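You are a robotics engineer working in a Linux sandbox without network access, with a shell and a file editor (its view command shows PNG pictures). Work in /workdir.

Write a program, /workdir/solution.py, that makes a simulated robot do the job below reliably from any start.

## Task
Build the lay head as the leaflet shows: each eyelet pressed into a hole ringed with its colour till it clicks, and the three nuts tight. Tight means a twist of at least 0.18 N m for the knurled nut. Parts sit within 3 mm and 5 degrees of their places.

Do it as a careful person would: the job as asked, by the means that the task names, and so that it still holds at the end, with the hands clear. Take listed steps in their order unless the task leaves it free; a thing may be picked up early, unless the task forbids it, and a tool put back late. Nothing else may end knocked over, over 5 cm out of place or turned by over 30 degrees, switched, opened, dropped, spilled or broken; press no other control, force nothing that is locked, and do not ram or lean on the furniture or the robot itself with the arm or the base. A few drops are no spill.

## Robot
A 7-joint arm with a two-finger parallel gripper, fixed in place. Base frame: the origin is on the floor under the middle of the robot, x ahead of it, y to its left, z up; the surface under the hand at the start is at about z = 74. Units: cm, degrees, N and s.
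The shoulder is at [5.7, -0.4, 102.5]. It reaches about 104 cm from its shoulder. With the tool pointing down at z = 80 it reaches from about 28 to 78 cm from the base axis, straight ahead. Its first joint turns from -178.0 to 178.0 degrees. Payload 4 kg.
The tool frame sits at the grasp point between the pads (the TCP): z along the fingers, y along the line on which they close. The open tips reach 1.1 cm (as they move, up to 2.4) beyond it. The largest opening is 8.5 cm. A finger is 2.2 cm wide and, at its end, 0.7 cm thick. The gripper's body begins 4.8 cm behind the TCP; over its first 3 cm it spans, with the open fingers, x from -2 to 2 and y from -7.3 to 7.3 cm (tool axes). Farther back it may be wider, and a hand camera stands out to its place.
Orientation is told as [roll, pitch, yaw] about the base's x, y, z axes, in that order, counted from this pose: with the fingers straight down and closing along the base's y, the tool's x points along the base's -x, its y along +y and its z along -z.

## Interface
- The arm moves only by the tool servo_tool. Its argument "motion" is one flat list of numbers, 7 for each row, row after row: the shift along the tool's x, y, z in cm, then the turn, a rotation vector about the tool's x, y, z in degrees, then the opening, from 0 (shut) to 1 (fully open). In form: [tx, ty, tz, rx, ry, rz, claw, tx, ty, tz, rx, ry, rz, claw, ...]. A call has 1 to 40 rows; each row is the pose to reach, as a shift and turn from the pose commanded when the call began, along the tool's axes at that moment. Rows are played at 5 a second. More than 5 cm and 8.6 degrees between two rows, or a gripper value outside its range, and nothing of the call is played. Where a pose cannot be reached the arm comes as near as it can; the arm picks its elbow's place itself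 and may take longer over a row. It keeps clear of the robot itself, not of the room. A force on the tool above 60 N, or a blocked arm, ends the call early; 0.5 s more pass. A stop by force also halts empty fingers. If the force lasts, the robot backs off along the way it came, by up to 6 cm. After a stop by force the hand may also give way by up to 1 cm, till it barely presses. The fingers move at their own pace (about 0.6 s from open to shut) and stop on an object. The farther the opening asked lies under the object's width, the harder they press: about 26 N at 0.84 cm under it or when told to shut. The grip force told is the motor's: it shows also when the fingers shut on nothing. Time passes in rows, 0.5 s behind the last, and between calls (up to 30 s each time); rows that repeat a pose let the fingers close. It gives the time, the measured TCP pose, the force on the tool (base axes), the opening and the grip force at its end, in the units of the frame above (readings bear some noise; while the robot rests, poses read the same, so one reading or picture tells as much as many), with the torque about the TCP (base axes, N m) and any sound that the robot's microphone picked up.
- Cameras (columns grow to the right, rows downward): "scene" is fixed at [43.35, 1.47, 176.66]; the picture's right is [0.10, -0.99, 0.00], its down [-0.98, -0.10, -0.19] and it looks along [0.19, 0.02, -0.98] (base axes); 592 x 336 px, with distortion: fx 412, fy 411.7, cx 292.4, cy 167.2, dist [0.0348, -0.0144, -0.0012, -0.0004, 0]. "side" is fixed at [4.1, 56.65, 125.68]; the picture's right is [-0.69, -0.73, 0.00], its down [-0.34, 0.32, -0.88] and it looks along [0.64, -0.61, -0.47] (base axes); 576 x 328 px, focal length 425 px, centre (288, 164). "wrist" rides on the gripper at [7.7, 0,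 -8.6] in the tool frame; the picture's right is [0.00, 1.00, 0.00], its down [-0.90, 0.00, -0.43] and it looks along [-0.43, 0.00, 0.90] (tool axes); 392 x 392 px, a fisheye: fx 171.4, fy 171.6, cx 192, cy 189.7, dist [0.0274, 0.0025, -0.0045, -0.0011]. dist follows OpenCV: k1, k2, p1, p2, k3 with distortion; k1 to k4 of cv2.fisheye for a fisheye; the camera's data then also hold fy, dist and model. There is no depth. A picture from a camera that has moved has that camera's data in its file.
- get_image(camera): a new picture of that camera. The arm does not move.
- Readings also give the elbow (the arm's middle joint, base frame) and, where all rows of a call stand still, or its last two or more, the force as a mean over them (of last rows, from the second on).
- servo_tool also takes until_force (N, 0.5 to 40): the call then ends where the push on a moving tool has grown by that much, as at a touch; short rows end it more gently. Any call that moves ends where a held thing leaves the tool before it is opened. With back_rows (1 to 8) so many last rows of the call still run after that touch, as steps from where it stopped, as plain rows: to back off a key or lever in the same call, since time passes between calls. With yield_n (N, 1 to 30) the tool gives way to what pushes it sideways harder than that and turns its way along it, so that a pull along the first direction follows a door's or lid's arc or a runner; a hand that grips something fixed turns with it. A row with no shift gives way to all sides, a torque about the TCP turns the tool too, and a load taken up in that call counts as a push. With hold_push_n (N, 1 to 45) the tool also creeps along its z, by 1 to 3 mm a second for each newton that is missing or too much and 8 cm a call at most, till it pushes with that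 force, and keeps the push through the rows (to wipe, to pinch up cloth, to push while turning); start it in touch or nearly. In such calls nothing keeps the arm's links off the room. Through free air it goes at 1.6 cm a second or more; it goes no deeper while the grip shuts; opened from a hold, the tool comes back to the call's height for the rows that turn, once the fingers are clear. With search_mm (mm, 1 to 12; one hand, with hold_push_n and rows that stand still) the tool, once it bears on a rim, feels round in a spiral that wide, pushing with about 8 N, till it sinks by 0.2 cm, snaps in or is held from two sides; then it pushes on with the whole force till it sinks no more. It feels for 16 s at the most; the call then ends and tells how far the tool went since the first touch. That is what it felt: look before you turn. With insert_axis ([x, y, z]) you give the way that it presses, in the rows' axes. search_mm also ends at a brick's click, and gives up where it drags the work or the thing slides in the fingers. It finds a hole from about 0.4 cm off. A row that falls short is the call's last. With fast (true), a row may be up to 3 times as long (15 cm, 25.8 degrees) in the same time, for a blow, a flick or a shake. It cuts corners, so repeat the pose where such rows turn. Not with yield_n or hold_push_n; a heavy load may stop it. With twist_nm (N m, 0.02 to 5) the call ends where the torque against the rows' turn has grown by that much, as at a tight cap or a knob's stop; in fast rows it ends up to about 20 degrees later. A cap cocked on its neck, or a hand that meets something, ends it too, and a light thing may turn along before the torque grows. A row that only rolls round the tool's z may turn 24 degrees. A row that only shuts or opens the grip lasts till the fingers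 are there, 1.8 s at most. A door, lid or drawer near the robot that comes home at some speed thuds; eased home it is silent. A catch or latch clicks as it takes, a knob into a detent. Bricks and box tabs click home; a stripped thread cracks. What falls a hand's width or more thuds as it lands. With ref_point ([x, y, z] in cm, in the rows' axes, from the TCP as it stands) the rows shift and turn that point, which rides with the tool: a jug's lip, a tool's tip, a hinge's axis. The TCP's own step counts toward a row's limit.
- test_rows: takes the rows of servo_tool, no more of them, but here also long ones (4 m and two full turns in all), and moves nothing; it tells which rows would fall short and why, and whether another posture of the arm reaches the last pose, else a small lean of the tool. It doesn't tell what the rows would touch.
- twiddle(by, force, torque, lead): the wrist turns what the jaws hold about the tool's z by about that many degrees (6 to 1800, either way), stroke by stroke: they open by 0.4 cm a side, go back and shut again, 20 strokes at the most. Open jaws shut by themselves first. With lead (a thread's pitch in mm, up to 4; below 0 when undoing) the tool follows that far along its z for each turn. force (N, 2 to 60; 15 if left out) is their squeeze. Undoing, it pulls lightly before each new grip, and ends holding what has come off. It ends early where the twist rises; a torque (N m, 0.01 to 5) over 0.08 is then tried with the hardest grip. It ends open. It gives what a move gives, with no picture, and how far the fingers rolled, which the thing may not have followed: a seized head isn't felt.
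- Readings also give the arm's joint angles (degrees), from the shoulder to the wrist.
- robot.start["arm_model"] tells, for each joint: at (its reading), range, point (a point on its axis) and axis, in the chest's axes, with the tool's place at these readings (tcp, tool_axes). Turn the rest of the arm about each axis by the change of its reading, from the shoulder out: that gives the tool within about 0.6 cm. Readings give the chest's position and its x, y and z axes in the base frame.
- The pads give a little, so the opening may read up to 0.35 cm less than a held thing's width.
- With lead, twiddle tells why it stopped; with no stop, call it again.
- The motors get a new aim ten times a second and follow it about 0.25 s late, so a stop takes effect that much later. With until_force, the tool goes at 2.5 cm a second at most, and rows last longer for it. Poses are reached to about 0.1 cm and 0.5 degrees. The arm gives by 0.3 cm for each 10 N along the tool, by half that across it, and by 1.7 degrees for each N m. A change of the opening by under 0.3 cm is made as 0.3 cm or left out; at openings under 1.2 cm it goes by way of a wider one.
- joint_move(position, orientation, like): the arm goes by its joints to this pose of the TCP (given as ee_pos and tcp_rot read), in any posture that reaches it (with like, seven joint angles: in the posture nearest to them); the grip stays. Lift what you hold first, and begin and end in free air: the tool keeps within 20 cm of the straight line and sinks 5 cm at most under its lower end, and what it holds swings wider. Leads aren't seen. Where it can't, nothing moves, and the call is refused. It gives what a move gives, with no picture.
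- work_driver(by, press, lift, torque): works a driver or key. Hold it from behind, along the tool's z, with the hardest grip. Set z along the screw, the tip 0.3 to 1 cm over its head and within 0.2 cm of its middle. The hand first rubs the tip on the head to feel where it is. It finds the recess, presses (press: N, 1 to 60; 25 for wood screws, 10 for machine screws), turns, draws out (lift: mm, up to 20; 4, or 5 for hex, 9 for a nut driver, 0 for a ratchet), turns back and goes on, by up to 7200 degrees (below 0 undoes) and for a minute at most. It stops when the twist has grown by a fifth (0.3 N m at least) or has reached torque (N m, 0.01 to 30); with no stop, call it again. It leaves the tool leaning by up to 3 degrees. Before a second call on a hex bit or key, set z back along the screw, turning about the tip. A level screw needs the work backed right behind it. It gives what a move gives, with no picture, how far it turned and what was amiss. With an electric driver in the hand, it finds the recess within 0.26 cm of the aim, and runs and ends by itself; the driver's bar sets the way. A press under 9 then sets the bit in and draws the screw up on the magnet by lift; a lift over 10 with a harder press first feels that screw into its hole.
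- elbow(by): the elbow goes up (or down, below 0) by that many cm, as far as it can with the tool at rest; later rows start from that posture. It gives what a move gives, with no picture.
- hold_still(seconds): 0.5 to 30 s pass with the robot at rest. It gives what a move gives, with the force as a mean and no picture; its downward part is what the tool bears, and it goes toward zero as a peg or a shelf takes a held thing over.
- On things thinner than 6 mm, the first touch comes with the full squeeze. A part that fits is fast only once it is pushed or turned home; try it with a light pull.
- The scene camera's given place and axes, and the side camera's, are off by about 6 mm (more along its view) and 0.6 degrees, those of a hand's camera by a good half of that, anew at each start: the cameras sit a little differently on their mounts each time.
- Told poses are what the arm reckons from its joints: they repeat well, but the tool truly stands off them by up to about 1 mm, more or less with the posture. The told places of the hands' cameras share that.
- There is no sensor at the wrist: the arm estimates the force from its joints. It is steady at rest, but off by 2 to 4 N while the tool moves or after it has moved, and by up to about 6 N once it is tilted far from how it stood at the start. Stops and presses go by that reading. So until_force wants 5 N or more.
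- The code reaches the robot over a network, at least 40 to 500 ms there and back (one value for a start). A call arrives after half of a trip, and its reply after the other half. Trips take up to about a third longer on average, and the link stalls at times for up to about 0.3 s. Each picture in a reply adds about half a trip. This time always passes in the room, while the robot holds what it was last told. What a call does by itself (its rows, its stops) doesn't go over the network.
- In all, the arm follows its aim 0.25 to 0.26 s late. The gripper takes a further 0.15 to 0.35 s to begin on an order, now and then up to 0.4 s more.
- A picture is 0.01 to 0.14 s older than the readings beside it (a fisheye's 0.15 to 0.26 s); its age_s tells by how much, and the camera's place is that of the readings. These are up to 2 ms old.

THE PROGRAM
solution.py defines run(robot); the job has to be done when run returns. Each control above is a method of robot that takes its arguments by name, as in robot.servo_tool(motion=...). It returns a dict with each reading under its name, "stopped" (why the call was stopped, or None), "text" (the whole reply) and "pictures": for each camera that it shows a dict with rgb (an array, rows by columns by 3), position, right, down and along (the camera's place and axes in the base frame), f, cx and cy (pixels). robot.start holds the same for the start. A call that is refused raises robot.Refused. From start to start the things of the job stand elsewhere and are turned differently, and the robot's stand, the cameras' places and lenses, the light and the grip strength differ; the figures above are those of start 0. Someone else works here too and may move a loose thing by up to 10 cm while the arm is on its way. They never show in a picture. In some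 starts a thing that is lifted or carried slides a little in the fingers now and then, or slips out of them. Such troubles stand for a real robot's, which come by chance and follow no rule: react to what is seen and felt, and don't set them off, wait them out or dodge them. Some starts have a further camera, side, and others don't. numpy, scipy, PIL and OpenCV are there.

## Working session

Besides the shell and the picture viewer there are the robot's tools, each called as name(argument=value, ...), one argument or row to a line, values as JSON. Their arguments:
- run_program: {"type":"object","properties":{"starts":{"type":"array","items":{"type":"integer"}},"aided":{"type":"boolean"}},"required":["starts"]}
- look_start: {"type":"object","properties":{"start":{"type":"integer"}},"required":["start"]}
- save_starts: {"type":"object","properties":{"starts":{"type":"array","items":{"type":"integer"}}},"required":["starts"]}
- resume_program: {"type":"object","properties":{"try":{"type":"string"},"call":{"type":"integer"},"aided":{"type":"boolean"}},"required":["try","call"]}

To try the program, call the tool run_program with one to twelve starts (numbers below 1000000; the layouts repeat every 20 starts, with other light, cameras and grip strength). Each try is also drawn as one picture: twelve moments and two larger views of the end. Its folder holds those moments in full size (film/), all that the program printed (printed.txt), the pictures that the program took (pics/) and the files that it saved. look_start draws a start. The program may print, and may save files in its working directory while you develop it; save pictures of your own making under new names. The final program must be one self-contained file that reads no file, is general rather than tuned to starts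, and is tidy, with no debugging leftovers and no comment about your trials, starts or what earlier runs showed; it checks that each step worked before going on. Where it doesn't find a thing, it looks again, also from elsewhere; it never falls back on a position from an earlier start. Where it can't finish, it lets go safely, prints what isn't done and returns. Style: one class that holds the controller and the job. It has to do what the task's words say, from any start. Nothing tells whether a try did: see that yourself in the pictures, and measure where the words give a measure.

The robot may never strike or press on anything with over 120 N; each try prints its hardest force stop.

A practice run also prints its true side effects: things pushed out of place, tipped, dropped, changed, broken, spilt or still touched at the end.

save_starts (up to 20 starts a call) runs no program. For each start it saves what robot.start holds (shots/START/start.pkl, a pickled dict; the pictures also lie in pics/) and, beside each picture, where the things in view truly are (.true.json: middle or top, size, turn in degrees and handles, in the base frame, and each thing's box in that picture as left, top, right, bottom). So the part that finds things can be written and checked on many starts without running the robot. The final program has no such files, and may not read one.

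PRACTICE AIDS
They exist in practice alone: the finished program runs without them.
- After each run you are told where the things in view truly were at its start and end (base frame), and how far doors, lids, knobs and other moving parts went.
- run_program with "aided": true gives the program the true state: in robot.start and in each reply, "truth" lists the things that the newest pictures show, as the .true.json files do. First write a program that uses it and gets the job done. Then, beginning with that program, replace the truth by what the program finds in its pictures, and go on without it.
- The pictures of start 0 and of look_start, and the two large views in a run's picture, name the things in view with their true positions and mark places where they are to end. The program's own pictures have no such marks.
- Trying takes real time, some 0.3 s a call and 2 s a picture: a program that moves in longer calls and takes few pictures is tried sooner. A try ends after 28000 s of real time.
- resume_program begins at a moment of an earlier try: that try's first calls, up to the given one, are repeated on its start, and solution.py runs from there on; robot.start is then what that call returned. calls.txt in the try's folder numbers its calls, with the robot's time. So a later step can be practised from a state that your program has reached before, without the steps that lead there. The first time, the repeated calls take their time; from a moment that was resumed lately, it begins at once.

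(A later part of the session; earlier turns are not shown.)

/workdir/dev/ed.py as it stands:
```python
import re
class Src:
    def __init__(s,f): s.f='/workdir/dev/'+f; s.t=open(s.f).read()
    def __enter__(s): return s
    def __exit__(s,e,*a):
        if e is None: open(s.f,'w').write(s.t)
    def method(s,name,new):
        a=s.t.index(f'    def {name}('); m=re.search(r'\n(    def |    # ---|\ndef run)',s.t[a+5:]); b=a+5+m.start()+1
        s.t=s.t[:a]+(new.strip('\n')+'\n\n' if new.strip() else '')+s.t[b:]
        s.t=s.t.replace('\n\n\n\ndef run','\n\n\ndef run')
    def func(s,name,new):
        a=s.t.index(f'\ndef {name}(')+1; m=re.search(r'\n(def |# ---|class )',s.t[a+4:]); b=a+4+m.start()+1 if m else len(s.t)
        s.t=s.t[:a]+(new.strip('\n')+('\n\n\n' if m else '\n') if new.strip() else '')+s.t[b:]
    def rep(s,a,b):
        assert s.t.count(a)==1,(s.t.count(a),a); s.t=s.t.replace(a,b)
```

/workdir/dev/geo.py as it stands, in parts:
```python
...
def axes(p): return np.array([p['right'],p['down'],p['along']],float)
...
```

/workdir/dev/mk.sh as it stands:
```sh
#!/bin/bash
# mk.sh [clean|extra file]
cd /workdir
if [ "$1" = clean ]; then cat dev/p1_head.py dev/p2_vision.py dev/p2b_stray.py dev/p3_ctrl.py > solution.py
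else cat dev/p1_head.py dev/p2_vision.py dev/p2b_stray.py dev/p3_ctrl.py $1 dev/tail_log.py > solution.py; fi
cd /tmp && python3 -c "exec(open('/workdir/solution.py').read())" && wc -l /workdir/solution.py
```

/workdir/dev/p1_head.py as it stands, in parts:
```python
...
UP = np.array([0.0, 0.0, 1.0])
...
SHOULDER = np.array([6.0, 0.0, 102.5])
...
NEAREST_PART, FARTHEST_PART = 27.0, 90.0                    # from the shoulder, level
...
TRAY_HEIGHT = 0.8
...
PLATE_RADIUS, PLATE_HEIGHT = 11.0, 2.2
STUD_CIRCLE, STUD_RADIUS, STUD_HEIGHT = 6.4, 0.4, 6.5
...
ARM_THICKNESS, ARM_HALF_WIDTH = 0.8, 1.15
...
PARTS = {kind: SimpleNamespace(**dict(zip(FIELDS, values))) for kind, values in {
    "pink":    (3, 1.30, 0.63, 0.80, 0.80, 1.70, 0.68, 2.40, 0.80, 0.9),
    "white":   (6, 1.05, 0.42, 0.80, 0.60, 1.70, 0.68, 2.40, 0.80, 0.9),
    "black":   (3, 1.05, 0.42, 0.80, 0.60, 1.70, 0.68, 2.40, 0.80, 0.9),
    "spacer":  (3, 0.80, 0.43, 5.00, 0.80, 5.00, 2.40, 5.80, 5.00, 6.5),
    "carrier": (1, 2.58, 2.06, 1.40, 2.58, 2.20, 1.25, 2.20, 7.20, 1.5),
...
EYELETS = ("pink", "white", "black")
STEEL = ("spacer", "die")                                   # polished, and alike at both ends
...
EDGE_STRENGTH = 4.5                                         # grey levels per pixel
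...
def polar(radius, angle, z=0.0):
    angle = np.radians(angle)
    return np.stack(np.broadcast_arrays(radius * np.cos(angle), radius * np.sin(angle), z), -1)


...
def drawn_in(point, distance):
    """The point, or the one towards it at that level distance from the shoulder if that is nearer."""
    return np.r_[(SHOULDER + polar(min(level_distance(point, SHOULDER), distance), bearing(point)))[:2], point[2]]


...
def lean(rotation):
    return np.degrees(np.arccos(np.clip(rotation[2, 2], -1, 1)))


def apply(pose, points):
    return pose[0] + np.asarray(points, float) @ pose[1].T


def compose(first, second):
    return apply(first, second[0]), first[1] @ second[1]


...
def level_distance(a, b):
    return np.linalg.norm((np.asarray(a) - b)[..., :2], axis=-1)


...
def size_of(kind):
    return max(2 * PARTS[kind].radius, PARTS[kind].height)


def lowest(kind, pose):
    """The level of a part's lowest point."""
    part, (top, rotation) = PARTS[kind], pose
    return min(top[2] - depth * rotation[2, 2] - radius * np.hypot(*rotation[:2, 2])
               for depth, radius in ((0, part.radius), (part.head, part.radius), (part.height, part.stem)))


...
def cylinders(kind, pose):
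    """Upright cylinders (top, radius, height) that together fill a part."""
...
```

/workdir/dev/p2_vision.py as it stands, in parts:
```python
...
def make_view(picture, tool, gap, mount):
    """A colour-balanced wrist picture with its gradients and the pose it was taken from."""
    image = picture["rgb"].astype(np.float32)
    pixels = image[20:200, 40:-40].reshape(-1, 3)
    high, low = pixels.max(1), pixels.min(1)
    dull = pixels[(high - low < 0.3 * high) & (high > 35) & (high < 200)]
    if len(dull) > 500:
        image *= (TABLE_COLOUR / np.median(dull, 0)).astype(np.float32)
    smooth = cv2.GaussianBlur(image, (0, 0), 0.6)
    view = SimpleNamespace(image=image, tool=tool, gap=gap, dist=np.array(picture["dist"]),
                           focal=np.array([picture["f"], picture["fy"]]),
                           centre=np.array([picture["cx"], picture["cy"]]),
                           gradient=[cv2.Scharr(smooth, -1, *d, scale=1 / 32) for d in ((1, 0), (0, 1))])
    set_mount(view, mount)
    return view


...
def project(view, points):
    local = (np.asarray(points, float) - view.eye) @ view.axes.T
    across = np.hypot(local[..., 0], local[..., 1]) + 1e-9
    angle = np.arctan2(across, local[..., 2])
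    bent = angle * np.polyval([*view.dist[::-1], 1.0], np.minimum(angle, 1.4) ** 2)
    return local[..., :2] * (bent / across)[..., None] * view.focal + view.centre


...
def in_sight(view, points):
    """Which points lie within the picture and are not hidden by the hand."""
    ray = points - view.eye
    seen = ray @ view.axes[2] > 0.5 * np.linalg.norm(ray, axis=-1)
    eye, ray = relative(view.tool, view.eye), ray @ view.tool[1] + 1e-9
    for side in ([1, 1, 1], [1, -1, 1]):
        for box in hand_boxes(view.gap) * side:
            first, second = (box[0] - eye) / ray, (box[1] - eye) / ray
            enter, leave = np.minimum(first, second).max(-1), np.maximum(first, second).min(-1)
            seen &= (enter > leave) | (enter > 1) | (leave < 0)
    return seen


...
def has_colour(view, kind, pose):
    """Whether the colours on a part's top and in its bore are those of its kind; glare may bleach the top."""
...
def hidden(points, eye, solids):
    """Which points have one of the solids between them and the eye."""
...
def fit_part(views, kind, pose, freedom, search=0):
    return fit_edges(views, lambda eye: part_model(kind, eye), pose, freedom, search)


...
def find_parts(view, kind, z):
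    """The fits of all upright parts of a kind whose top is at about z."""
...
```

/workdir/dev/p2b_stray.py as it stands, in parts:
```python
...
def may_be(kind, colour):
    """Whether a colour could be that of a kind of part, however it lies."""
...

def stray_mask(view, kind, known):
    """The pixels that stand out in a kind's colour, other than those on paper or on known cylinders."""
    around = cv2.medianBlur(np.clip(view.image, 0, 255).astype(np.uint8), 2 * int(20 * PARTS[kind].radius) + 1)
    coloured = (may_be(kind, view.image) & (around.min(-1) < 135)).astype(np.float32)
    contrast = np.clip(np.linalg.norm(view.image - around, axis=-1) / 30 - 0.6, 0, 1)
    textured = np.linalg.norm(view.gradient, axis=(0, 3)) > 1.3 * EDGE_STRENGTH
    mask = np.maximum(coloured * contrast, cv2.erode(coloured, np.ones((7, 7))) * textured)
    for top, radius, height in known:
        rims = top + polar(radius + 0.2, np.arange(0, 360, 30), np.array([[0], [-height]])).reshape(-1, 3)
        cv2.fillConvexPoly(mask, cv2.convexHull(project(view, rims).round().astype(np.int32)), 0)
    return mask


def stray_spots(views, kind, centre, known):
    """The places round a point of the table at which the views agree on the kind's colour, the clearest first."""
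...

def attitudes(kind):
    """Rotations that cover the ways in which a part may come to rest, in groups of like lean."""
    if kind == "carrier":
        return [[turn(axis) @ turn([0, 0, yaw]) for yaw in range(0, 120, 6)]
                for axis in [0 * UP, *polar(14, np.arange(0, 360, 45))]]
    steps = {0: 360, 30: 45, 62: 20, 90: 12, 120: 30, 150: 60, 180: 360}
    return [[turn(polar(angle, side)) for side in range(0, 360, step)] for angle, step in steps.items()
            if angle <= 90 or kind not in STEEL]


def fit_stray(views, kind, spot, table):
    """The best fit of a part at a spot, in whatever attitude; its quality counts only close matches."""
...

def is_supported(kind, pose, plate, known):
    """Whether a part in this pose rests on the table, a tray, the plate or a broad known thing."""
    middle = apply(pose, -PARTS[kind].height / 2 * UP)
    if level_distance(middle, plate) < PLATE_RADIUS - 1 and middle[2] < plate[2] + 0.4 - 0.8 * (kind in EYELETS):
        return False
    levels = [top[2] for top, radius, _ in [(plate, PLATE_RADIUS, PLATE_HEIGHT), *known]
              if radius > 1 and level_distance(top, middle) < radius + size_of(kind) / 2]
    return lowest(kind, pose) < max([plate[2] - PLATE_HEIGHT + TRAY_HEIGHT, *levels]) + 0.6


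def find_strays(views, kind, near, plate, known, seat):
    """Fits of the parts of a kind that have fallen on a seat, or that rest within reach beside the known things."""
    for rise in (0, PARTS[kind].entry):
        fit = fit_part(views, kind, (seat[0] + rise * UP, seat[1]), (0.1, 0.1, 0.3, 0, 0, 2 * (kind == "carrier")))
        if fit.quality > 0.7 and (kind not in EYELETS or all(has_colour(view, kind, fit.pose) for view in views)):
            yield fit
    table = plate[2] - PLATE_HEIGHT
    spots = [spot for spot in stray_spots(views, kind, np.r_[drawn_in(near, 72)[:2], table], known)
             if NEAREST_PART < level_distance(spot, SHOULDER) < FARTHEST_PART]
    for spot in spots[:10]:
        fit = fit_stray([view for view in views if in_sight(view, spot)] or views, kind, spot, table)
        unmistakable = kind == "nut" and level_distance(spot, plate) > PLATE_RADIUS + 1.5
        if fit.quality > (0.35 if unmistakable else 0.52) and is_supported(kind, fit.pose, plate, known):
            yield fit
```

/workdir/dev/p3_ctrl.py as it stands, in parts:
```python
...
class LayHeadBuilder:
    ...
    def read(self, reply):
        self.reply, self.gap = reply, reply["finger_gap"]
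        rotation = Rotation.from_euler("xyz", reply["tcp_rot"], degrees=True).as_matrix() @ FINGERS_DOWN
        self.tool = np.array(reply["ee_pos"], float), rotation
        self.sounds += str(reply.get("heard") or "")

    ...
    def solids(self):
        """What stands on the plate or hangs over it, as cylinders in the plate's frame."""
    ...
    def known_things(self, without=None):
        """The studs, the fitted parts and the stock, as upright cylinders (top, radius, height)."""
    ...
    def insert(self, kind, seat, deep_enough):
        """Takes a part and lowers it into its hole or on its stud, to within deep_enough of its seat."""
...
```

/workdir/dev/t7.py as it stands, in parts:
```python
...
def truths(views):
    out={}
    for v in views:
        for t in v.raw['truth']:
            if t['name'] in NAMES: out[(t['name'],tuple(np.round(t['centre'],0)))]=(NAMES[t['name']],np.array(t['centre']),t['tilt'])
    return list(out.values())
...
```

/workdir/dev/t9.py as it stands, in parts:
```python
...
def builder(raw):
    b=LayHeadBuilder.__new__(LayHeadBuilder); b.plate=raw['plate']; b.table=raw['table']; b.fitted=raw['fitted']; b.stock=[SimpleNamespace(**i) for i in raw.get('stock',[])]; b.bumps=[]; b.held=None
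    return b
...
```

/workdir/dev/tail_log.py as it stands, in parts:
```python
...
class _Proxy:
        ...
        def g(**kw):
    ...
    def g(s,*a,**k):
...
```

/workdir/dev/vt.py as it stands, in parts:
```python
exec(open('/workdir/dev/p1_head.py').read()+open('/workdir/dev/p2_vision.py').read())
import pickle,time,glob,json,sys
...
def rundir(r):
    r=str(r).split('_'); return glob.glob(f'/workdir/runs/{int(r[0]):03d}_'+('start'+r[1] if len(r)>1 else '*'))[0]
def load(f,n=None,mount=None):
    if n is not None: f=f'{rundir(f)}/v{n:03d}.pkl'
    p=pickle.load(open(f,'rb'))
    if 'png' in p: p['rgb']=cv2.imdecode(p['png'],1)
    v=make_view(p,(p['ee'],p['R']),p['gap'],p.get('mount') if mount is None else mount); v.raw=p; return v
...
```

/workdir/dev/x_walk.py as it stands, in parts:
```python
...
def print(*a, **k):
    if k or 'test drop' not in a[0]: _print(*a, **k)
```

run_program(
  starts=[31,35,28],
  aided=true,
)

```text
start 31: the program ran to its end; ended at 1312 s after 471 calls; force stops 0; side effects: none; picture: runs/032_start31/film.png
truly, at the start (base frame, cm): lay plate middle [65.3, 5.5, 78.4], turned -97.0 degrees; die carrier middle [74.3, -18.7, 75.1], turned -93.0 degrees; closing die middle [79.4, -34.7, 75.4], turned -126.0 degrees; long spacer middle [62.0, -13.5, 77.3], turned -90.0 degrees; long spacer middle [62.0, -20.0, 77.3], turned -90.0 degrees; long spacer middle [62.0, -26.5, 77.3], turned -90.0 degrees; pink eyelet middle [58.5, 34.8, 75.6], turned -90.0 degrees; pink eyelet middle [64.1, 40.2, 75.6], turned -90.0 degrees; pink eyelet middle [58.5, 24.0, 75.6], turned -90.0 degrees; black eyelet middle [64.1, 29.4, 75.6], turned -90.0 degrees; white eyelet middle [69.7, 34.8, 75.6], turned -90.0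 degrees; white eyelet middle [58.5, 40.2, 75.6], turned -90.0 degrees; black eyelet middle [69.7, 24.0, 75.6], turned -90.0 degrees; white eyelet middle [58.5, 29.4, 75.6], turned -90.0 degrees; white eyelet middle [64.1, 34.8, 75.6], turned -90.0 degrees; black eyelet middle [69.7, 40.2, 75.6], turned -90.0 degrees
truly, at the end (base frame, cm): lay plate middle [65.3, 5.5, 78.4], turned -97.0 degrees; die carrier middle [67.5, 3.7, 82.3], turned -97.0 degrees; closing die middle [79.4, -34.7, 75.4], turned -126.0 degrees; long spacer middle [71.7, 4.8, 78.7], turned -180.0 degrees; long spacer middle [62.8, 11.4, 78.7], turned 6.0 degrees; long spacer middle [61.5, 0.5, 78.7], turned -38.0 degrees; pink eyelet middle [58.5, 34.8, 75.6], turned -90.0 degrees; pink eyelet middle [64.1, 40.2, 75.6], turned -90.0 degrees; pink eyelet middle [58.5, 24.0, 75.6], turned -90.0 degrees; black eyelet middle [64.1, 29.4, 75.6], turned -90.0 degrees; white eyelet middle [69.7, 34.8, 75.6], turned -90.0 degrees; white eyelet middle [58.5, 40.2, 75.6], turned -90.0 degrees; black eyelet middle [69.7, 24.0, 75.6], turned -90.0 degrees; white eyelet middle [58.5, 29.4, 75.6], turned -90.0 degrees; white eyelet middle [64.1, 34.8, 75.6], turned -90.0 degrees; black eyelet middle [69.7, 40.2, 75.6], turned -90.0 degrees
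Trying again: the part slipped out of the fingers
Stopping: no carrier is to be seen
Not fitted: 3 x pink, 6 x white, 3 x black, 1 x carrier, 3 x nut, 1 x die

start 35: the program ran to its end; ended at 1527 s after 713 calls; force stops 0; side effects: none; picture: runs/032_start35/film.png
truly, at the start (base frame, cm): lay plate middle [63.4, 2.9, 78.4], turned -104.0 degrees; die carrier middle [74.6, -20.0, 75.1], turned -94.0 degrees; closing die middle [80.0, -33.3, 75.4], turned -99.0 degrees; long spacer middle [62.0, -13.5, 77.3], turned -90.0 degrees; long spacer middle [62.0, -20.0, 77.3], turned -90.0 degrees; long spacer middle [62.0, -26.5, 77.3], turned -90.0 degrees; pink eyelet middle [58.5, 34.8, 75.6], turned -90.0 degrees; pink eyelet middle [64.1, 40.2, 75.6], turned -90.0 degrees; pink eyelet middle [58.5, 24.0, 75.6], turned -90.0 degrees; black eyelet middle [64.1, 29.4, 75.6], turned -90.0 degrees; white eyelet middle [69.7, 34.8, 75.6], turned -90.0 degrees; white eyelet middle [58.5, 40.2, 75.6], turned -90.0 degrees; black eyelet middle [69.7, 24.0, 75.6], turned -90.0 degrees; white eyelet middle [58.5, 29.4, 75.6], turned -90.0 degrees; white eyelet middle [64.1, 34.8, 75.6], turned -90.0 degrees; black eyelet middle [69.7, 40.2, 75.6], turned -90.0 degrees
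truly, at the end (base frame, cm): lay plate middle [63.4, 2.9, 78.4], turned -104.0 degrees; die carrier middle [74.6, -20.0, 75.1], turned -94.0 degrees; closing die middle [80.0, -33.3, 75.4], turned -99.0 degrees; long spacer middle [69.6, 1.3, 78.7], turned -142.0 degrees; long spacer middle [61.7, 9.0, 78.7], turned 94.0 degrees; long spacer middle [59.1, -3.1, 78.7], turned -61.0 degrees; pink eyelet middle [58.5, 34.8, 75.6], turned -90.0 degrees; pink eyelet middle [64.1, 40.2, 75.6], turned -90.0 degrees; pink eyelet middle [58.5, 24.0, 75.6], turned -90.0 degrees; black eyelet middle [64.1, 29.4, 75.6], turned -90.0 degrees; white eyelet middle [69.7, 34.8, 75.6], turned -90.0 degrees; white eyelet middle [58.5, 40.2, 75.6], turned -90.0 degrees; black eyelet middle [69.7, 24.0, 75.6], turned -90.0 degrees; white eyelet middle [58.5, 29.4, 75.6], turned -90.0 degrees; white eyelet middle [64.1, 34.8, 75.6], turned -90.0 degrees; black eyelet middle [69.7, 40.2, 75.6], turned -90.0 degrees
Trying again: the fingers met something beside the spacer
Trying again: the fingers did not shut on the spacer
Trying again: the fingers did not shut on the spacer
Trying again: the fingers did not shut on the spacer
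Trying again: the fingers did not shut on the spacer
Trying again: the fingers did not shut on the spacer
Trying again: the fingers did not shut on the spacer
Trying again: the fingers did not shut on the spacer
Trying again: the fingers did not shut on the spacer
Trying again: the fingers did not shut on the spacer
Trying again: the fingers met something beside the spacer
Trying again: the fingers did not shut on the spacer
Trying again: the fingers did not shut on the spacer
Trying again: the fingers did not shut on the spacer
Stopping: the fingers did not shut on the spacer
Not fitted: 3 x pink, 6 x white, 3 x black, 1 x spacer, 1 x carrier, 3 x nut, 1 x die

start 28: the program ran to its end; ended at 721 s after 328 calls; force stops 0; side effects: none; picture: runs/032_start28/film.png
truly, at the start (base frame, cm): lay plate middle [64.6, 4.5, 78.4], turned -113.0 degrees; die carrier middle [75.2, -19.3, 75.1], turned -101.0 degrees; closing die middle [72.0, -33.7, 75.4], turned -61.0 degrees; long spacer middle [62.0, -13.5, 77.3], turned -90.0 degrees; long spacer middle [62.0, -20.0, 77.3], turned -90.0 degrees; long spacer middle [62.0, -26.5, 77.3], turned -90.0 degrees; pink eyelet middle [58.5, 34.8, 75.6], turned -90.0 degrees; pink eyelet middle [64.1, 40.2, 75.6], turned -90.0 degrees; pink eyelet middle [58.5, 24.0, 75.6], turned -90.0 degrees; black eyelet middle [64.1, 29.4, 75.6], turned -90.0 degrees; white eyelet middle [69.7, 34.8, 75.6], turned -90.0 degrees; white eyelet middle [58.5, 40.2, 75.6], turned -90.0 degrees; black eyelet middle [69.7, 24.0, 75.6], turned -90.0 degrees; white eyelet middle [58.5, 29.4, 75.6], turned -90.0 degrees; white eyelet middle [64.1, 34.8, 75.6], turned -90.0 degrees; black eyelet middle [69.7,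 40.2, 75.6], turned -90.0 degrees
truly, at the end (base frame, cm): lay plate middle [64.6, 4.5, 78.4], turned -113.0 degrees; die carrier middle [75.2, -19.3, 75.1], turned -101.0 degrees; closing die middle [72.0, -33.7, 75.4], turned -61.0 degrees; long spacer middle [63.1, -7.3, 74.7], turned -99.0 degrees; long spacer middle [62.0, -20.0, 77.3], turned -90.0 degrees; long spacer middle [62.0, -26.5, 77.3], turned -90.0 degrees; pink eyelet middle [58.5, 34.8, 75.6], turned -90.0 degrees; pink eyelet middle [64.1, 40.2, 75.6], turned -90.0 degrees; pink eyelet middle [58.5, 24.0, 75.6], turned -90.0 degrees; black eyelet middle [64.1, 29.4, 75.6], turned -90.0 degrees; white eyelet middle [69.7, 34.8, 75.6], turned -90.0 degrees; white eyelet middle [58.5, 40.2, 75.6], turned -90.0 degrees; black eyelet middle [69.7, 24.0, 75.6], turned -90.0 degrees; white eyelet middle [58.5, 29.4, 75.6], turned -90.0 degrees; white eyelet middle [64.1, 34.8, 75.6], turned -90.0 degrees; black eyelet middle [69.7, 40.2, 75.6], turned -90.0 degrees
Trying again: the fingers did not shut on the spacer
Trying again: the fingers did not shut on the spacer
Trying again: the fingers did not shut on the spacer
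Trying again: the fingers did not shut on the spacer
Trying again: the fingers did not shut on the spacer
Trying again: the fingers did not shut on the spacer
Trying again: the fingers did not shut on the spacer
Trying again: the fingers met something beside the spacer
Trying again: the fingers did not shut on the spacer
Trying again: the fingers did not shut on the spacer
Trying again: the fingers met something beside the spacer
Trying again: the fingers met something beside the spacer
Trying again: the fingers did not shut on the spacer
Trying again: the fingers did not shut on the spacer
Stopping: the fingers did not shut on the spacer
Not fitted: 3 x pink, 6 x white, 3 x black, 3 x spacer, 1 x carrier, 3 x nut, 1 x die
```

```bash
cd /workdir; python3 dev/sum.py 32_31 | cut -c1-170; python3 dev/sum.py 32_35 0 26| cut -c1-170; python3 dev/sum.py 32_28 0 16| cut -c1-170; cat dev/crop.py; sed -n 1,30p dev/t7.py
```

```text
L107 DROP spacer [68.95 -0.39 89.93] first view 15
   v15-17 found [62.6 -3.7 77. ] lean 90 | truth d [0.  0.1 0.1] tilt 90
      plan {stance=[ 64.44 -3.61 78.85 2.5 -16. ],width=1.73,depth=0.53,last=64.00,left=9.66}
   v18-20 found [43.2  4.  76.5] lean 0 | no truth
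L236 DROP spacer [62.56 -0.   89.81] first view 27
   v27-32 found [61.2 -8.1 74.9] lean 90 | truth d [-0.1  0.1  0.2] tilt 90
      plan {stance=[ 60.32 -9.71 76.68 -120.01 -16. ],width=1.68,depth=0.51,last=64.00,left=9.87}
   v33-35 found [43.6  3.2 76.5] lean 0 | truth d [ 0. -0. -0.] tilt 0
L376 DROP spacer [61.45  0.43 89.91] first view 42
   v42-44 found [61.4 -3.9 78.7] lean 0 | truth d [-0.1  0.  -0. ] tilt 0
      L467 v50 ('the part slipped out of the fingers')
   v51-53 found [ 72.8 -18.7  75.1] lean 0 | truth d [-1.6  0.1 -0. ] tilt 0
L512 DROP carrier [65.44  5.53 87.88] first view 56
   v56-58 found [66.8  1.3 77.2] lean 0 | truth d [-1.6  0.1 -0.1] tilt 0
L561 DROP carrier [65.25  5.58 87.92] first view 61
      L781 v114 LookupError('no carrier is to be seen')
raise LookupError(f"no {kind} is to be seen")
LookupError: no carrier is to be seen
      L790 v114 LookupError('no carrier is to be seen')
raise LookupError(f"no {kind} is to be seen")
LookupError: no carrier is to be seen
      L805 v114 LookupError('no carrier is to be seen')
raise LookupError(f"no {kind} is to be seen")
LookupError: no carrier is to be seen
      L826 v114 LookupError('no carrier is to be seen')
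raise LookupError(f"no {kind} is to be seen")
LookupError: no carrier is to be seen
27
L103 DROP spacer [69.66  1.17 89.99] first view 15
   v15-17 found [66.8  0.8 77.1] lean 90 | truth d [0.2 0.  0.2] tilt 90
      plan {stance=[ 66.06 2.5 78.88 112.62 -16. ],width=1.61,depth=0.51,last=64.00,left=9.77}
   v18-20 found [41.6  1.6 76.6] lean 0 | truth d [ 0.1 -0.   0.1] tilt 0
L233 DROP spacer [61.74  8.91 89.99] first view 27
   v27-29 found [60.   8.8 77.1] lean 89 | truth d [0.2 0.1 0.2] tilt 90
      plan {stance=[ 58.63 10.01 78.86 137.36 -16. ],width=1.63,depth=0.56,last=64.00,left=9.04}
   v30-32 found [41.3  2.3 76.6] lean 0 | truth d [ 0.1 -0.   0.1] tilt 0
L364 DROP spacer [58.98 -1.71 90.01] first view 39
   v110-124 found [85.5 19.1 74.9] lean 90 | no truth
      plan {stance=[ 84.61 19.61 76.46 -30.22 32. ],width=4.63,depth=0.23,last=-16.00,left=58.10}
      L766 v124 ('the fingers met something beside the spacer')
   v125-127 found [86.5 21.2 75.1] lean 89 | no truth
      plan {stance=[85.93 20.18 76.62 61.01 36. ],width=4.53,depth=0.20,last=-16.00,left=53.30}
      L803 v127 ('the fingers did not shut on the spacer')
   v128-130 found [88.1 21.3 76.4] lean 65 | no truth
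      plan {stance=[87.73 20.88 77.34 43.14 32. ],width=3.92,depth=1.00,last=-16.00,left=32.64}
      L836 v130 ('the fingers did not shut on the spacer')
   v131-133 found [89.2 20.5 76.2] lean 58 | no truth
      plan {stance=[ 88.02 21.64 77.69 -20.82 36. ],width=3.70,depth=1.00,last=-16.00,left=27.11}
      L872 v133 ('the fingers did not shut on the spacer')
   v134-136 found [89.3 21.9 76.3] lean 58 | no truth
      plan {stance=[88.83 21.7 77.27 25.63 28. ],width=4.08,depth=1.00,last=-16.00,left=33.79}
      L905 v136 ('the fingers did not shut on the spacer')
   v137-139 found [90.  20.3 76. ] lean 55 | no truth
      plan {stance=[ 88.72 21.26 77.65 -21.24 36. ],width=3.32,depth=1.00,last=-15.99,left=21.47}
54
L103 DROP spacer [69.14 -0.58 89.92] first view 15
   v15-20 found [84.7 10.5 77.3] lean 29 | no truth
      plan {stance=[83.68 10.61 79.79 -4.17 16. ],width=1.73,depth=1.00,last=-13.29,left=1.46}
      L145 v20 ('the fingers did not shut on the spacer')
   v21-23 found [86.   9.8 75.3] lean 77 | no truth
      plan {stance=[ 85.44 10.16 76.37 -33.3 32. ],width=4.40,depth=0.77,last=-16.00,left=45.34}
      L182 v23 ('the fingers did not shut on the spacer')
   v24-26 found [88.2  8.9 75.7] lean 65 | no truth
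      plan {stance=[ 87.27 10.29 77.11 -34.32 32. ],width=3.80,depth=1.00,last=-16.00,left=31.52}
      L214 v26 ('the fingers did not shut on the spacer')
   v27-29 found [89.5  9.5 76.1] lean 55 | no truth
      plan {stance=[ 88.36 10.74 77.76 -34.26 36. ],width=3.02,depth=1.00,last=-16.00,left=17.40}
      L250 v29 ('the fingers did not shut on the spacer')
   v30-32 found [90.1 11.5 75.9] lean 60 | no truth
      plan {stance=[89.28 9.94 77.4 48.47 36. ],width=3.04,depth=1.00,last=-16.00,left=18.64}
      L282 v32 ('the fingers did not shut on the spacer')
46
exec(open('/workdir/dev/t7.py').read().split("if __name__=='__main__':\n  ims")[0])
# crop.py run:first:x,y,z[:half] ...
ims=[]
for a in sys.argv[1:]:
    r,n,c,*h=a.split(':'); c=np.array(c.split(','),float); h=int(h[0]) if h else 40
    views=[load(r,int(n)+k) for k in range(3)]
    print(a,[(t[0],t[1],t[2]) for t in truths(views) if level_distance(t[1],c)<h/7])
    ims+=[cv2.resize(draw(v,[],centre=c,half=h,sc=3,label=f'{r} {int(n)+k}'),(240,240),interpolation=cv2.INTER_AREA) for k,v in enumerate(views)]
sheet(ims,6)
exec(open('/workdir/dev/vt.py').read().split("if __name__")[0]); exec(open('/workdir/dev/p2b_stray.py').read())
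import re
NAMES={'pink eyelet':'pink','white eyelet':'white','black eyelet':'black','long spacer':'spacer','die carrier':'carrier','closing die':'die'}
def cases(r):
    for l in open(rundir(r)+'/short.log'):
        m=re.match(r'\s*DROP (\w+) \[(.*)\] first view (\d+)',l)
        if m: yield m[1],np.array(m[2].split(),float),int(m[3])
def truths(views):
    out={}
    for v in views:
        for t in v.raw['truth']:
            if t['name'] in NAMES: out[(t['name'],tuple(np.round(t['centre'],0)))]=(NAMES[t['name']],np.array(t['centre']),t['tilt'])
    return list(out.values())
if __name__=='__main__':
  ims=[]
  for r in sys.argv[1].split(','):
    for kind,p,n in cases(r):
        if len(sys.argv)>2 and kind not in sys.argv[2]: continue
        views=[load(r,n+k) for k in range(3)]; raw=views[0].raw; T=truths(views); t0=time.time()
        known=[(apply(raw['plate'],polar(*s,STUD_HEIGHT)),STUD_RADIUS+0.1,STUD_HEIGHT) for s in STUDS]
        before=truths([load(r,k) for k in range(n-5,n)])
        new=[t for t in T if t[0]==kind and not any(np.linalg.norm(t[1]-b[1])<0.3 for b in before)]
        known+=[(c+[0,0,PARTS[k].height/2],PARTS[k].radius+0.1,PARTS[k].height) for k,c,tl in T if not any(c is t[1] for t in new) and k!='carrier']
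        if kind not in EYELETS: known+=[(apply(raw['plate'],polar(*h)),1.2,0.1) for h in HOLES]
        spots=stray_spots(views,kind,np.r_[p[:2],raw['table']],known)
        print(r,n,kind,'truth',[(t[1],t[2]) for t in new],'spots',len(spots))
        fits=[fit_stray(views,kind,s,raw['table']) for s in spots[:4]]
        for s,f in zip(spots,fits):
            c=apply(f.pose,[0,0,-PARTS[kind].height/2]); d=min([np.linalg.norm(c-t[1]) for t in new]+[99])
            if d<1.5 or f.quality>0.4: print('    ','HIT ' if d<0.6 else 'near' if d<1.5 else '    ',s,c,f'lean {lean(f.pose[1]):.0f} q {f.quality:.2f} d {d:.2f}')
```

```bash
cd /workdir; sed -i "s/for t in v.raw\['truth'\]:/for t in v.raw['truth'] or []:/" dev/t7.py; python3 dev/crop.py 32_28:15:63.1,-7.3,74.7:45 32_28:18:84.7,10.5,77:70 32_35:39:59.1,-3.1,78.7:45 32_35:122:85.5,19.1,75:70 32_31:61:66,4,82.3:90 32_31:56:66,1,77:70
```

```text
32_28:15:63.1,-7.3,74.7:45 [('spacer', array([63.1, -7.3, 74.7]), 90)]
32_28:18:84.7,10.5,77:70 []
32_35:39:59.1,-3.1,78.7:45 [('spacer', array([59.1, -3.1, 78.7]), 0)]
32_35:122:85.5,19.1,75:70 []
32_31:61:66,4,82.3:90 [('carrier', array([67.5,  3.7, 82.3]), 0), ('spacer', array([71.7,  4.8, 78.7]), 180), ('spacer', array([62.8, 11.4, 78.7]), 0), ('spacer', array([61.5,  0.5, 78.7]), 0)]
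32_31:56:66,1,77:70 [('carrier', array([68.4,  1.2, 77.3]), 0), ('spacer', array([71.7,  4.8, 78.7]), 180), ('spacer', array([61.5,  0.5, 78.7]), 0)]
```

View /tmp/a.png

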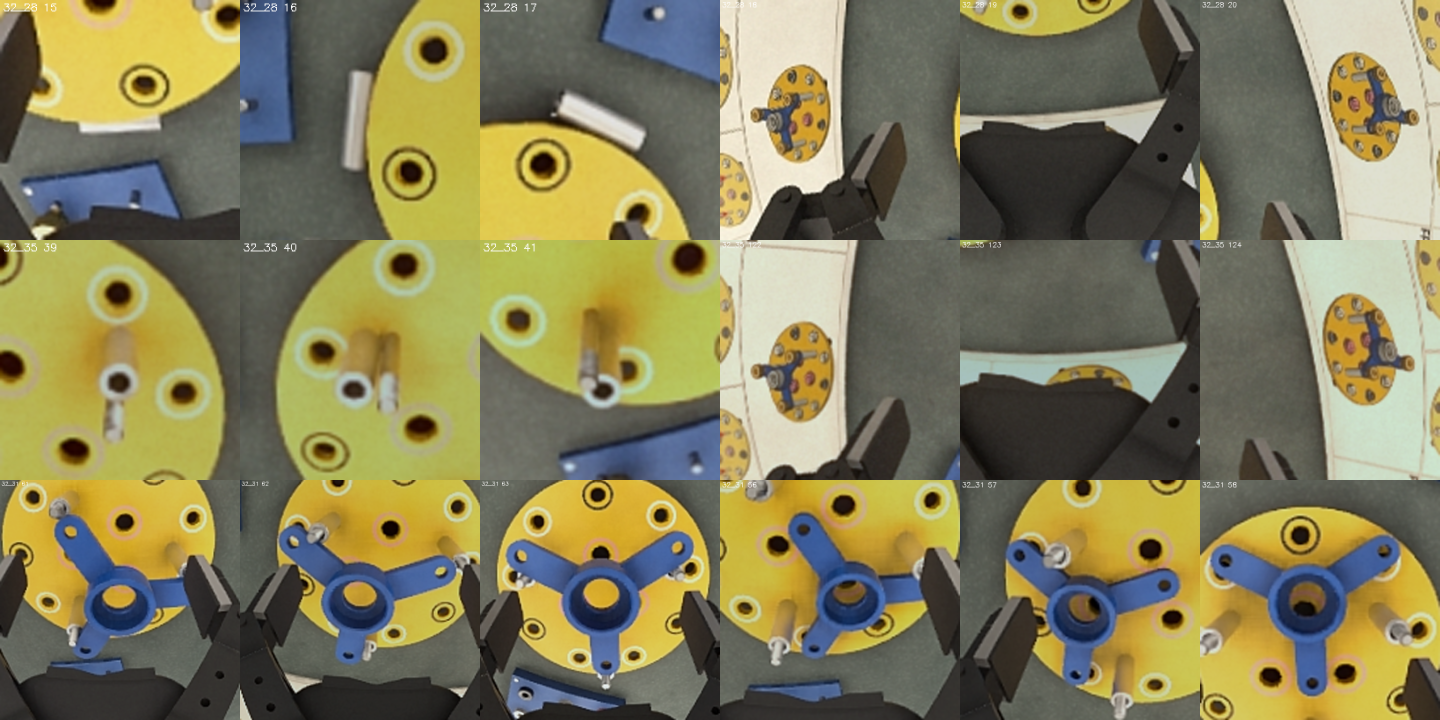

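```bash
cd /workdir/dev; cat > /tmp/e2.py <<'EOF'
import sys; sys.path.insert(0,'/workdir/dev')
from ed import Src
with Src('p2_vision.py') as s:
    s.rep('''gap=gap, dist=np.array(picture["dist"]),''','''gap=gap, solids=[], dist=np.array(picture["dist"]),''')
    s.rep('''    """Which points lie within the picture and are not hidden by the hand."""
    ray = points - view.eye
    seen = ray @ view.axes[2] > 0.5 * np.linalg.norm(ray, axis=-1)
''','''    """Which points lie within the picture and are hidden neither by the hand nor by the view's solids."""
    ray = points - view.eye
    seen = ray @ view.axes[2] > 0.5 * np.linalg.norm(ray, axis=-1)
    if view.solids:
        seen &= ~hidden(points.reshape(-1, 3), view.eye, view.solids).reshape(seen.shape)
''')
with Src('p2b_stray.py') as s:
    s.func('stray_mask','''
def on_paper(view):
    """The pixels of the leaflet, with all that is printed on it."""
    bright = cv2.morphologyEx((view.image.min(-1) > 135).astype(np.uint8), cv2.MORPH_OPEN, np.ones((7, 7)))
    _, labels, statistics, _ = cv2.connectedComponentsWithStats(bright)
    sheets = bright * (statistics[:, cv2.CC_STAT_AREA] > 1500)[labels]
    return cv2.morphologyEx(sheets, cv2.MORPH_CLOSE, cv2.getStructuringElement(cv2.MORPH_ELLIPSE, (91, 91))) > 0


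def stray_mask(view, kind, known):
    """The pixels that stand out in a kind's colour, other than those on paper or on known cylinders."""
    around = cv2.medianBlur(np.clip(view.image, 0, 255).astype(np.uint8), 2 * int(20 * PARTS[kind].radius) + 1)
    coloured = (may_be(kind, view.image) & ~on_paper(view)).astype(np.float32)
    contrast = np.clip(np.linalg.norm(view.image - around, axis=-1) / 30 - 0.6, 0, 1)
    textured = np.linalg.norm(view.gradient, axis=(0, 3)) > 1.3 * EDGE_STRENGTH
    mask = np.maximum(coloured * contrast, cv2.erode(coloured, np.ones((7, 7))) * textured)
    for top, radius, height in known:
        rims = top + polar(radius + 0.2, np.arange(0, 360, 30), np.array([[0], [-height]])).reshape(-1, 3)
        cv2.fillConvexPoly(mask, cv2.convexHull(project(view, rims).round().astype(np.int32)), 0)
    return mask
''')
    s.rep('''def attitudes(kind):''','''def upright_spots(views, kind, levels, known):
    """The tops of upright parts of a kind at one of some levels, other than known things."""
    tops = [top for top, radius, _ in known if abs(radius - PARTS[kind].radius) < 0.3]
    for view, level in product(views, levels):
        for fit in find_parts(view, kind, level):
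            fit = fit_part([other for other in views if in_sight(other, fit.pose[0])] * 1 or views, kind, fit.pose, (0.3, 0.3, 0.3, 0, 0, 0))
            if fit.quality > 0.65 and all(np.linalg.norm(top - fit.pose[0]) > 1 for top in tops):
                tops.append(fit.pose[0])
                yield fit.pose[0]


def attitudes(kind):''')
    s.func('is_supported','''
def is_supported(kind, pose, plate, known):
    """Whether a part in this pose rests on the table, a tray, the plate or a known thing that can bear it."""
    middle = apply(pose, -PARTS[kind].height / 2 * UP)
    if level_distance(middle, plate) < PLATE_RADIUS - 1 and middle[2] < plate[2] + 0.4 - 0.8 * (kind in EYELETS):
        return False
    span, narrowest = (STUD_CIRCLE + ARM_HALF_WIDTH, 0) if kind == "carrier" else (size_of(kind) / 2, 1)
    levels = [top[2] for top, radius, _ in [(plate, PLATE_RADIUS, PLATE_HEIGHT), *known]
              if radius > narrowest and level_distance(top, middle) < radius + span]
    return lowest(kind, pose) < max([plate[2] - PLATE_HEIGHT + TRAY_HEIGHT, *levels]) + 0.6
''')
    s.func('find_strays','''
def find_strays(views, kind, near, plate, known, seat):
    """Fits of the parts of a kind that have fallen on a seat or rest anyhow near a point, the surest first."""
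    part, table = PARTS[kind], plate[2] - PLATE_HEIGHT
    for view in views:
        view.solids = [(*top[:2], top[2] - height, top[2], radius)
                       for top, radius, height in [(plate, PLATE_RADIUS, PLATE_HEIGHT), *known]]
    for rise in (0, part.entry):
        fit = fit_part(views, kind, (seat[0] + rise * UP, seat[1]), (0.1, 0.1, 0.3, 0, 0, 2 * (kind == "carrier")))
        if fit.quality > 0.7 and (kind not in EYELETS or all(has_colour(view, kind, fit.pose) for view in views)):
            return [fit]
    levels = [*(table + part.height + np.array([0, TRAY_HEIGHT, PLATE_HEIGHT])), seat[0][2]]
    spots = [*upright_spots(views, kind, levels, known),
             *stray_spots(views, kind, np.r_[drawn_in(near, 72)[:2], table], known)]
    fits = []
    for spot in [spot for spot in spots if NEAREST_PART < level_distance(spot, SHOULDER) < FARTHEST_PART][:10]:
        showing = [view for view in views if in_sight(view, spot)]
        fit = fit_stray(showing if len(showing) > 1 else views, kind, spot, table)
        unmistakable = kind == "nut" and level_distance(spot, plate) > PLATE_RADIUS + 1.5
        if fit.quality > (0.35 if unmistakable else 0.52) and is_supported(kind, fit.pose, plate, known):
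            fits.append(fit)
    return sorted(fits, key=lambda fit: -fit.quality)
''')
EOF
python3 /tmp/e2.py
cat > t13.py <<'EOF'
exec(open('/workdir/dev/t9.py').read().split("if __name__=='__main__':\n  ims=[]\n  for a")[0])
from multiprocessing import Pool
import pickle,os
def triples(r):
    last=0; kind=None; seat=None
    for l in open(rundir(r)+'/short.log'):
        s=l.strip(); m=re.search(r'PIC v(\d+)',s)
        if m: last=int(m[1])
        if s.startswith('> locate'):
            kind=s.split()[2]; m=re.search(r'P\(\[(.*?)\]',s); seat=np.array(m[1].split(),float) if m else np.array([0,0,50.])
        if s.startswith('> look_round'): p=np.array(re.search(r'\[(.*?)\]',s)[1].split(),float)
        if s.startswith('< look_round'): yield r,last-2,kind,p,seat
def one(c):
    r,n,kind,p,seat=c; views=[load(r,n+k) for k in range(3)]; b=builder(views[0].raw); known=b.known_things(); T=truths(views)
    S=[t for t in T if t[0]==kind and level_distance(t[1],drawn_in(p,72))<17 and not any(level_distance(t[1],k[0])<0.7 and abs(k[1]-PARTS[kind].radius)<0.1 for k in known)]
    t0=time.time(); fs=find_strays(views,kind,p,b.plate[0],known,compose(b.plate,(seat,np.eye(3)))); dt=time.time()-t0
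    tag=f'{r}:{n}:{kind}'
    if not fs:
        return f'MISS {tag} '+' '.join(f"{','.join(map(str,t[1]))} tilt {t[2]} off {level_distance(t[1],p):.0f}" for t in S) if S else f'none {tag} {dt:.0f}s'
    f=fs[0]; c=apply(f.pose,-UP*PARTS[kind].height/2); L=lean(f.pose[1])
    t=min([t for t in T if t[0]==kind],key=lambda t:np.linalg.norm(t[1]-c),default=None)
    more=' +'+','.join(f'{g.quality:.2f}' for g in fs[1:] if level_distance(g.pose[0],f.pose[0])>4) if len(fs)>1 else ''
    if t is None or np.linalg.norm(t[1]-c)>2.2: return f'?    {tag} {",".join(map(str,c.round(1)))} q {f.quality:.2f} lean {L:.0f} {dt:.0f}s{more}'
    e=min(abs(L-t[2]),abs(180-L-t[2]) if kind in STEEL else 999); ok=e<12 and (np.linalg.norm(t[1]-c)<0.45 or kind=='carrier')
    return f'{"ok  " if ok else "BAD "} {tag} {",".join(map(str,t[1]))} q {f.quality:.2f} lean {L:.0f}/{t[2]} d {(c-t[1]).round(1)} off {level_distance(t[1],p):.0f} {dt:.0f}s{more}'
if __name__=='__main__':
    cs=[]
    for a in sys.argv[1].split(','):
        r,*ns=a.split(':'); cs+=[c for c in triples(r) if not ns or any(int(x.split('-')[0])<=c[1]<=int(x.split('-')[-1]) for x in ns)]
    if len(sys.argv)>2: cs=[c for c in cs if c[2] in sys.argv[2]]
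    with Pool(os.cpu_count()) as P: print('\n'.join(filter(None,P.map(one,cs,1))))
EOF
nproc; grep -n "def load" -A8 vt.py; time OMP_NUM_THREADS=1 python3 t13.py 32_28:15-24,32_35:15-42:110-130,32_31:15-64
```

```text
2
6:def load(f,n=None,mount=None):
7-    if n is not None: f=f'{rundir(f)}/v{n:03d}.pkl'
8-    p=pickle.load(open(f,'rb'))
9-    if 'png' in p: p['rgb']=cv2.imdecode(p['png'],1)
10-    v=make_view(p,(p['ee'],p['R']),p['gap'],p.get('mount') if mount is None else mount); v.raw=p; return v
11-def draw(view,items,centre=None,half=100,sc=3,label=''):
12-    c=np.array([195,195.]) if centre is None else np.round(project(view,centre))
13-    im=cv2.getRectSubPix(np.clip(view.image,0,255).astype(np.uint8),(2*half+1,2*half+1),(float(c[0]),float(c[1])))
14-    im=cv2.resize(im,None,fx=sc,fy=sc,interpolation=cv2.INTER_CUBIC)
ok   32_28:15:spacer 62.0,-20.0,77.3 q 0.92 lean 0/0 d [0. 0. 0.] off 21 15s +0.88
ok   32_28:18:spacer 63.1,-7.3,74.7 q 0.94 lean 91/90 d [0.  0.1 0.1] off 27 16s +0.84
none 32_28:21:spacer 15s
none 32_28:24:spacer 14s
ok   32_35:15:spacer 62.0,-20.0,77.3 q 0.92 lean 0/0 d [0.1 0.  0.1] off 23 17s +0.90
ok   32_35:18:spacer 41.5,1.6,76.5 q 0.68 lean 0/0 d [ 0.1 -0.   0.1] off 0 12s +
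ok   32_35:27:spacer 59.8,8.7,76.9 q 0.77 lean 90/90 d [0.2 0.1 0.2] off 2 13s
ok   32_35:30:spacer 41.2,2.3,76.5 q 0.56 lean 0/0 d [ 0.1 -0.   0.1] off 1 13s +
ok   32_35:39:spacer 59.1,-3.1,78.7 q 0.65 lean 0/0 d [ 0.1 -0.1  0. ] off 1 18s +
MISS 32_35:110:spacer 59.1,-3.1,78.7 tilt 0 off 10
ok   32_35:113:spacer 59.1,-3.1,78.7 q 0.74 lean 0/0 d [ 0.1 -0.1  0. ] off 19 18s +
ok   32_35:116:spacer 59.1,-3.1,78.7 q 0.73 lean 0/0 d [ 0.1 -0.1  0.1] off 0 19s +
ok   32_35:119:spacer 59.1,-3.1,78.7 q 0.88 lean 0/0 d [0.1 0.  0.1] off 30 16s +
ok   32_35:122:spacer 59.1,-3.1,78.7 q 0.88 lean 0/0 d [ 0.1 -0.1  0. ] off 32 13s +
ok   32_35:125:spacer 59.1,-3.1,78.7 q 0.89 lean 0/0 d [ 0.1 -0.   0. ] off 34 14s +
ok   32_35:128:spacer 59.1,-3.1,78.7 q 0.87 lean 0/0 d [ 0.  -0.1 -0. ] off 35 16s +
ok   32_31:15:spacer 62.6,-3.8,76.9 q 0.84 lean 90/90 d [0.  0.1 0.1] off 7 17s
?    32_31:18:spacer 43.2,4.1,76.5 q 0.77 lean 0 12s +
ok   32_31:27:spacer 61.3,-8.2,74.7 q 0.83 lean 91/90 d [ 0.1 -0.   0.3] off 8 17s +0.74
ok   32_31:30:spacer 61.3,-8.2,74.7 q 0.87 lean 90/90 d [-0.1  0.1  0.2] off 3 13s
ok   32_31:33:spacer 43.6,3.2,76.5 q 0.73 lean 0/0 d [ 0. -0. -0.] off 0 12s +
ok   32_31:42:spacer 61.5,-3.9,78.7 q 0.79 lean 0/0 d [-0.1  0.  -0. ] off 4 16s +
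ok   32_31:51:carrier 74.4,-18.8,75.1 q 0.90 lean 0/0 d [-1.6  0.1 -0. ] off 2 104s +
ok   32_31:56:carrier 68.4,1.2,77.3 q 0.85 lean 0/0 d [-1.6  0.1 -0.1] off 5 94s +
ok   32_31:61:carrier 67.5,3.7,82.3 q 0.75 lean 0/0 d [-1.5  0.2 -0.1] off 3 115s
real	6m18.376s
user	10m34.065s
sys	0m13.963s
```

```bash
cd /workdir/dev; cat > /tmp/e3.py <<'EOF'
import sys; sys.path.insert(0,'/workdir/dev')
from ed import Src
with Src('p1_head.py') as s:
    s.rep('''def lowest(kind, pose):''','''def span_of(kind):
    """How far a part reaches from its middle."""
    return STUD_CIRCLE + ARM_HALF_WIDTH if kind == "carrier" else size_of(kind) / 2


def lowest(kind, pose):''')
with Src('p2b_stray.py') as s:
    s.func('upright_spots','''
def showing(views, point):
    """The views that have a point in sight, if they are enough to place it; else all."""
    some = [view for view in views if in_sight(view, point)]
    return some if len(some) > 1 else views


def upright_spots(views, kind, levels, known):
    """The tops of the upright parts of a kind at about one of some levels, other than known things."""
    tops = [top for top, radius, _ in known if abs(radius - PARTS[kind].radius) < 0.3]
    for view, level in product(views, levels):
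        for fit in find_parts(view, kind, level):
            fit = fit_part(showing(views, fit.pose[0]), kind, fit.pose, (0.3, 0.3, 0.3, 0, 0, 0))
            if fit.quality > 0.65 and all(np.linalg.norm(top - fit.pose[0]) > 1 for top in tops):
                tops.append(fit.pose[0])
                yield fit.pose[0]
''')
    s.rep('''    span, narrowest = (STUD_CIRCLE + ARM_HALF_WIDTH, 0) if kind == "carrier" else (size_of(kind) / 2, 1)
''','')
    s.rep('''if radius > narrowest and level_distance(top, middle) < radius + span]''','''if (radius > 1 or kind == "carrier") and level_distance(top, middle) < radius + span_of(kind)]''')
    s.rep('''        showing = [view for view in views if in_sight(view, spot)]
        fit = fit_stray(showing if len(showing) > 1 else views, kind, spot, table)
''','''        if any(level_distance(spot, fit.pose[0]) < span_of(kind) for fit in fits):
            continue
        fit = fit_stray(showing(views, spot), kind, spot, table)
''')
    s.rep('''key=lambda fit: -fit.quality)''','''key=lambda fit: 0.01 * level_distance(fit.pose[0], near) - fit.quality)''')
EOF
python3 /tmp/e3.py; ./mk.sh clean; for r in $(ls ../runs | grep -E '^0(19|2[0-8])'); do f=../runs/$r/short.log; [ -f $f ] && echo -n "$r:$(grep -c '< look_round' $f) "; done; echo; (OMP_NUM_THREADS=1 python3 t13.py 28_100,28_102,28_103,28_105,28_107,28_117,28_118,26_16,27_16 > /tmp/o1.txt 2>&1; cat /tmp/o1.txt | cut -c1-110)
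```

```text
1530 /workdir/solution.py
019_start0:0 020_start0:0 020_start11:0 021_start0:22 021_start11:344 022_start16:8 022_start3:10 023_start16:12 023_start3:2 024_start3:15 025_start16:41 025_start8:21 026_start16:9 026_start8:13 027_start16:16 027_start8:15 028_start100:6 028_start101:0 028_start102:3 028_start103:1 028_start104:0 028_start105:5 028_start106:0 028_start107:1 028_start117:1 028_start118:2 
Still running in the background as job /tmp/bash_jobs.1000/06cd05e5b64e (pid 8812).
```

```bash
cut -c1-100 /tmp/o1.txt
```

```text
?    28_100:75:carrier 70.3,-7.5,76.5 q 0.80 lean 19 57s
?    28_100:78:carrier 70.3,-7.5,76.5 q 0.82 lean 19 89s
?    28_100:81:carrier 41.6,2.9,75.2 q 0.93 lean 0 24s
?    28_100:90:nut 55.7,-15.4,75.9 q 0.82 lean 0 24s +0.85
?    28_100:107:die 58.6,-35.8,75.8 q 0.65 lean 89 12s
?    28_100:110:die 42.2,2.6,75.4 q 0.86 lean 0 5s
?    28_102:71:spacer 62.0,-26.5,77.3 q 0.81 lean 0 12s +0.62,0.59
?    28_102:76:spacer 62.3,-23.7,77.3 q 0.77 lean 0 14s +0.67,0.70
?    28_102:85:carrier 82.5,-19.7,75.1 q 0.90 lean 0 91s
?    28_103:75:carrier 70.4,-7.7,75.1 q 0.91 lean 0 92s
none 28_105:87:nut 26s
?    28_105:95:nut 56.7,-34.2,75.1 q 0.85 lean 179 20s
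?    28_105:98:nut 56.7,-34.1,75.0 q 0.86 lean 180 7s
?    28_105:101:nut 38.6,4.5,75.3 q 0.75 lean 60 22s
?    28_105:104:nut 39.6,2.5,75.1 q 0.89 lean 0 24s
?    28_107:75:carrier 78.3,-21.2,75.2 q 0.92 lean 0 101s
?    28_117:75:carrier 78.2,-22.0,75.0 q 0.92 lean 0 126s
?    28_118:87:nut 59.6,-19.1,75.9 q 0.84 lean 0 13s
?    28_118:90:nut 59.6,-19.1,75.9 q 0.85 lean 0 16s
?    26_16:15:nut 48.5,6.9,75.1 q 0.85 lean 179 29s +0.80
?    26_16:18:nut 48.5,6.8,75.0 q 0.84 lean 179 31s +0.87,0.84
?    26_16:23:nut 48.5,6.9,75.0 q 0.80 lean 178 32s +0.84,0.86
?    26_16:28:nut 48.5,6.9,75.0 q 0.85 lean 179 32s +0.89,0.88
?    26_16:33:nut 48.5,6.9,75.1 q 0.84 lean 179 30s +0.88,0.91
?    26_16:36:nut 48.5,6.9,75.0 q 0.84 lean 179 30s +0.90,0.84
?    26_16:39:nut 48.5,6.8,75.0 q 0.83 lean 178 31s +0.91,0.89
?    26_16:42:nut 48.5,6.9,75.0 q 0.86 lean 179 31s +0.92,0.87
?    26_16:45:nut 48.5,6.8,75.0 q 0.81 lean 178 30s +0.88,0.87
?    27_16:15:nut 47.1,6.1,75.1 q 0.85 lean 179 27s
?    27_16:18:nut 47.1,6.1,75.0 q 0.85 lean 179 32s +0.94
?    27_16:21:nut 39.2,4.3,75.3 q 0.66 lean 59 30s
?    27_16:24:nut 40.3,2.2,75.1 q 0.83 lean 0 28s
?    27_16:29:nut 43.2,-1.1,75.1 q 0.82 lean 179 27s +0.91
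?    27_16:32:nut 43.2,-1.1,75.0 q 0.84 lean 179 27s
?    27_16:35:nut 38.8,4.3,75.3 q 0.67 lean 61 28s
?    27_16:38:nut 40.1,2.3,75.1 q 0.83 lean 0 30s
?    27_16:43:nut 49.0,0.8,75.4 q 0.58 lean 90 29s
?    27_16:46:nut 41.6,1.1,75.4 q 0.53 lean 97 29s
?    27_16:51:nut 46.2,-6.4,75.4 q 0.60 lean 92 29s +0.65
?    27_16:54:nut 39.8,3.0,75.1 q 0.81 lean 0 27s
?    27_16:59:nut 39.8,3.0,75.1 q 0.79 lean 0 26s
?    27_16:64:nut 39.8,3.0,75.1 q 0.79 lean 0 25s +
?    27_16:69:nut 48.4,10.5,75.1 q 0.84 lean 178 29s +0.65,0.80,0.77
?    27_16:72:nut 40.6,3.3,75.1 q 0.81 lean 0 27s +0.55
```

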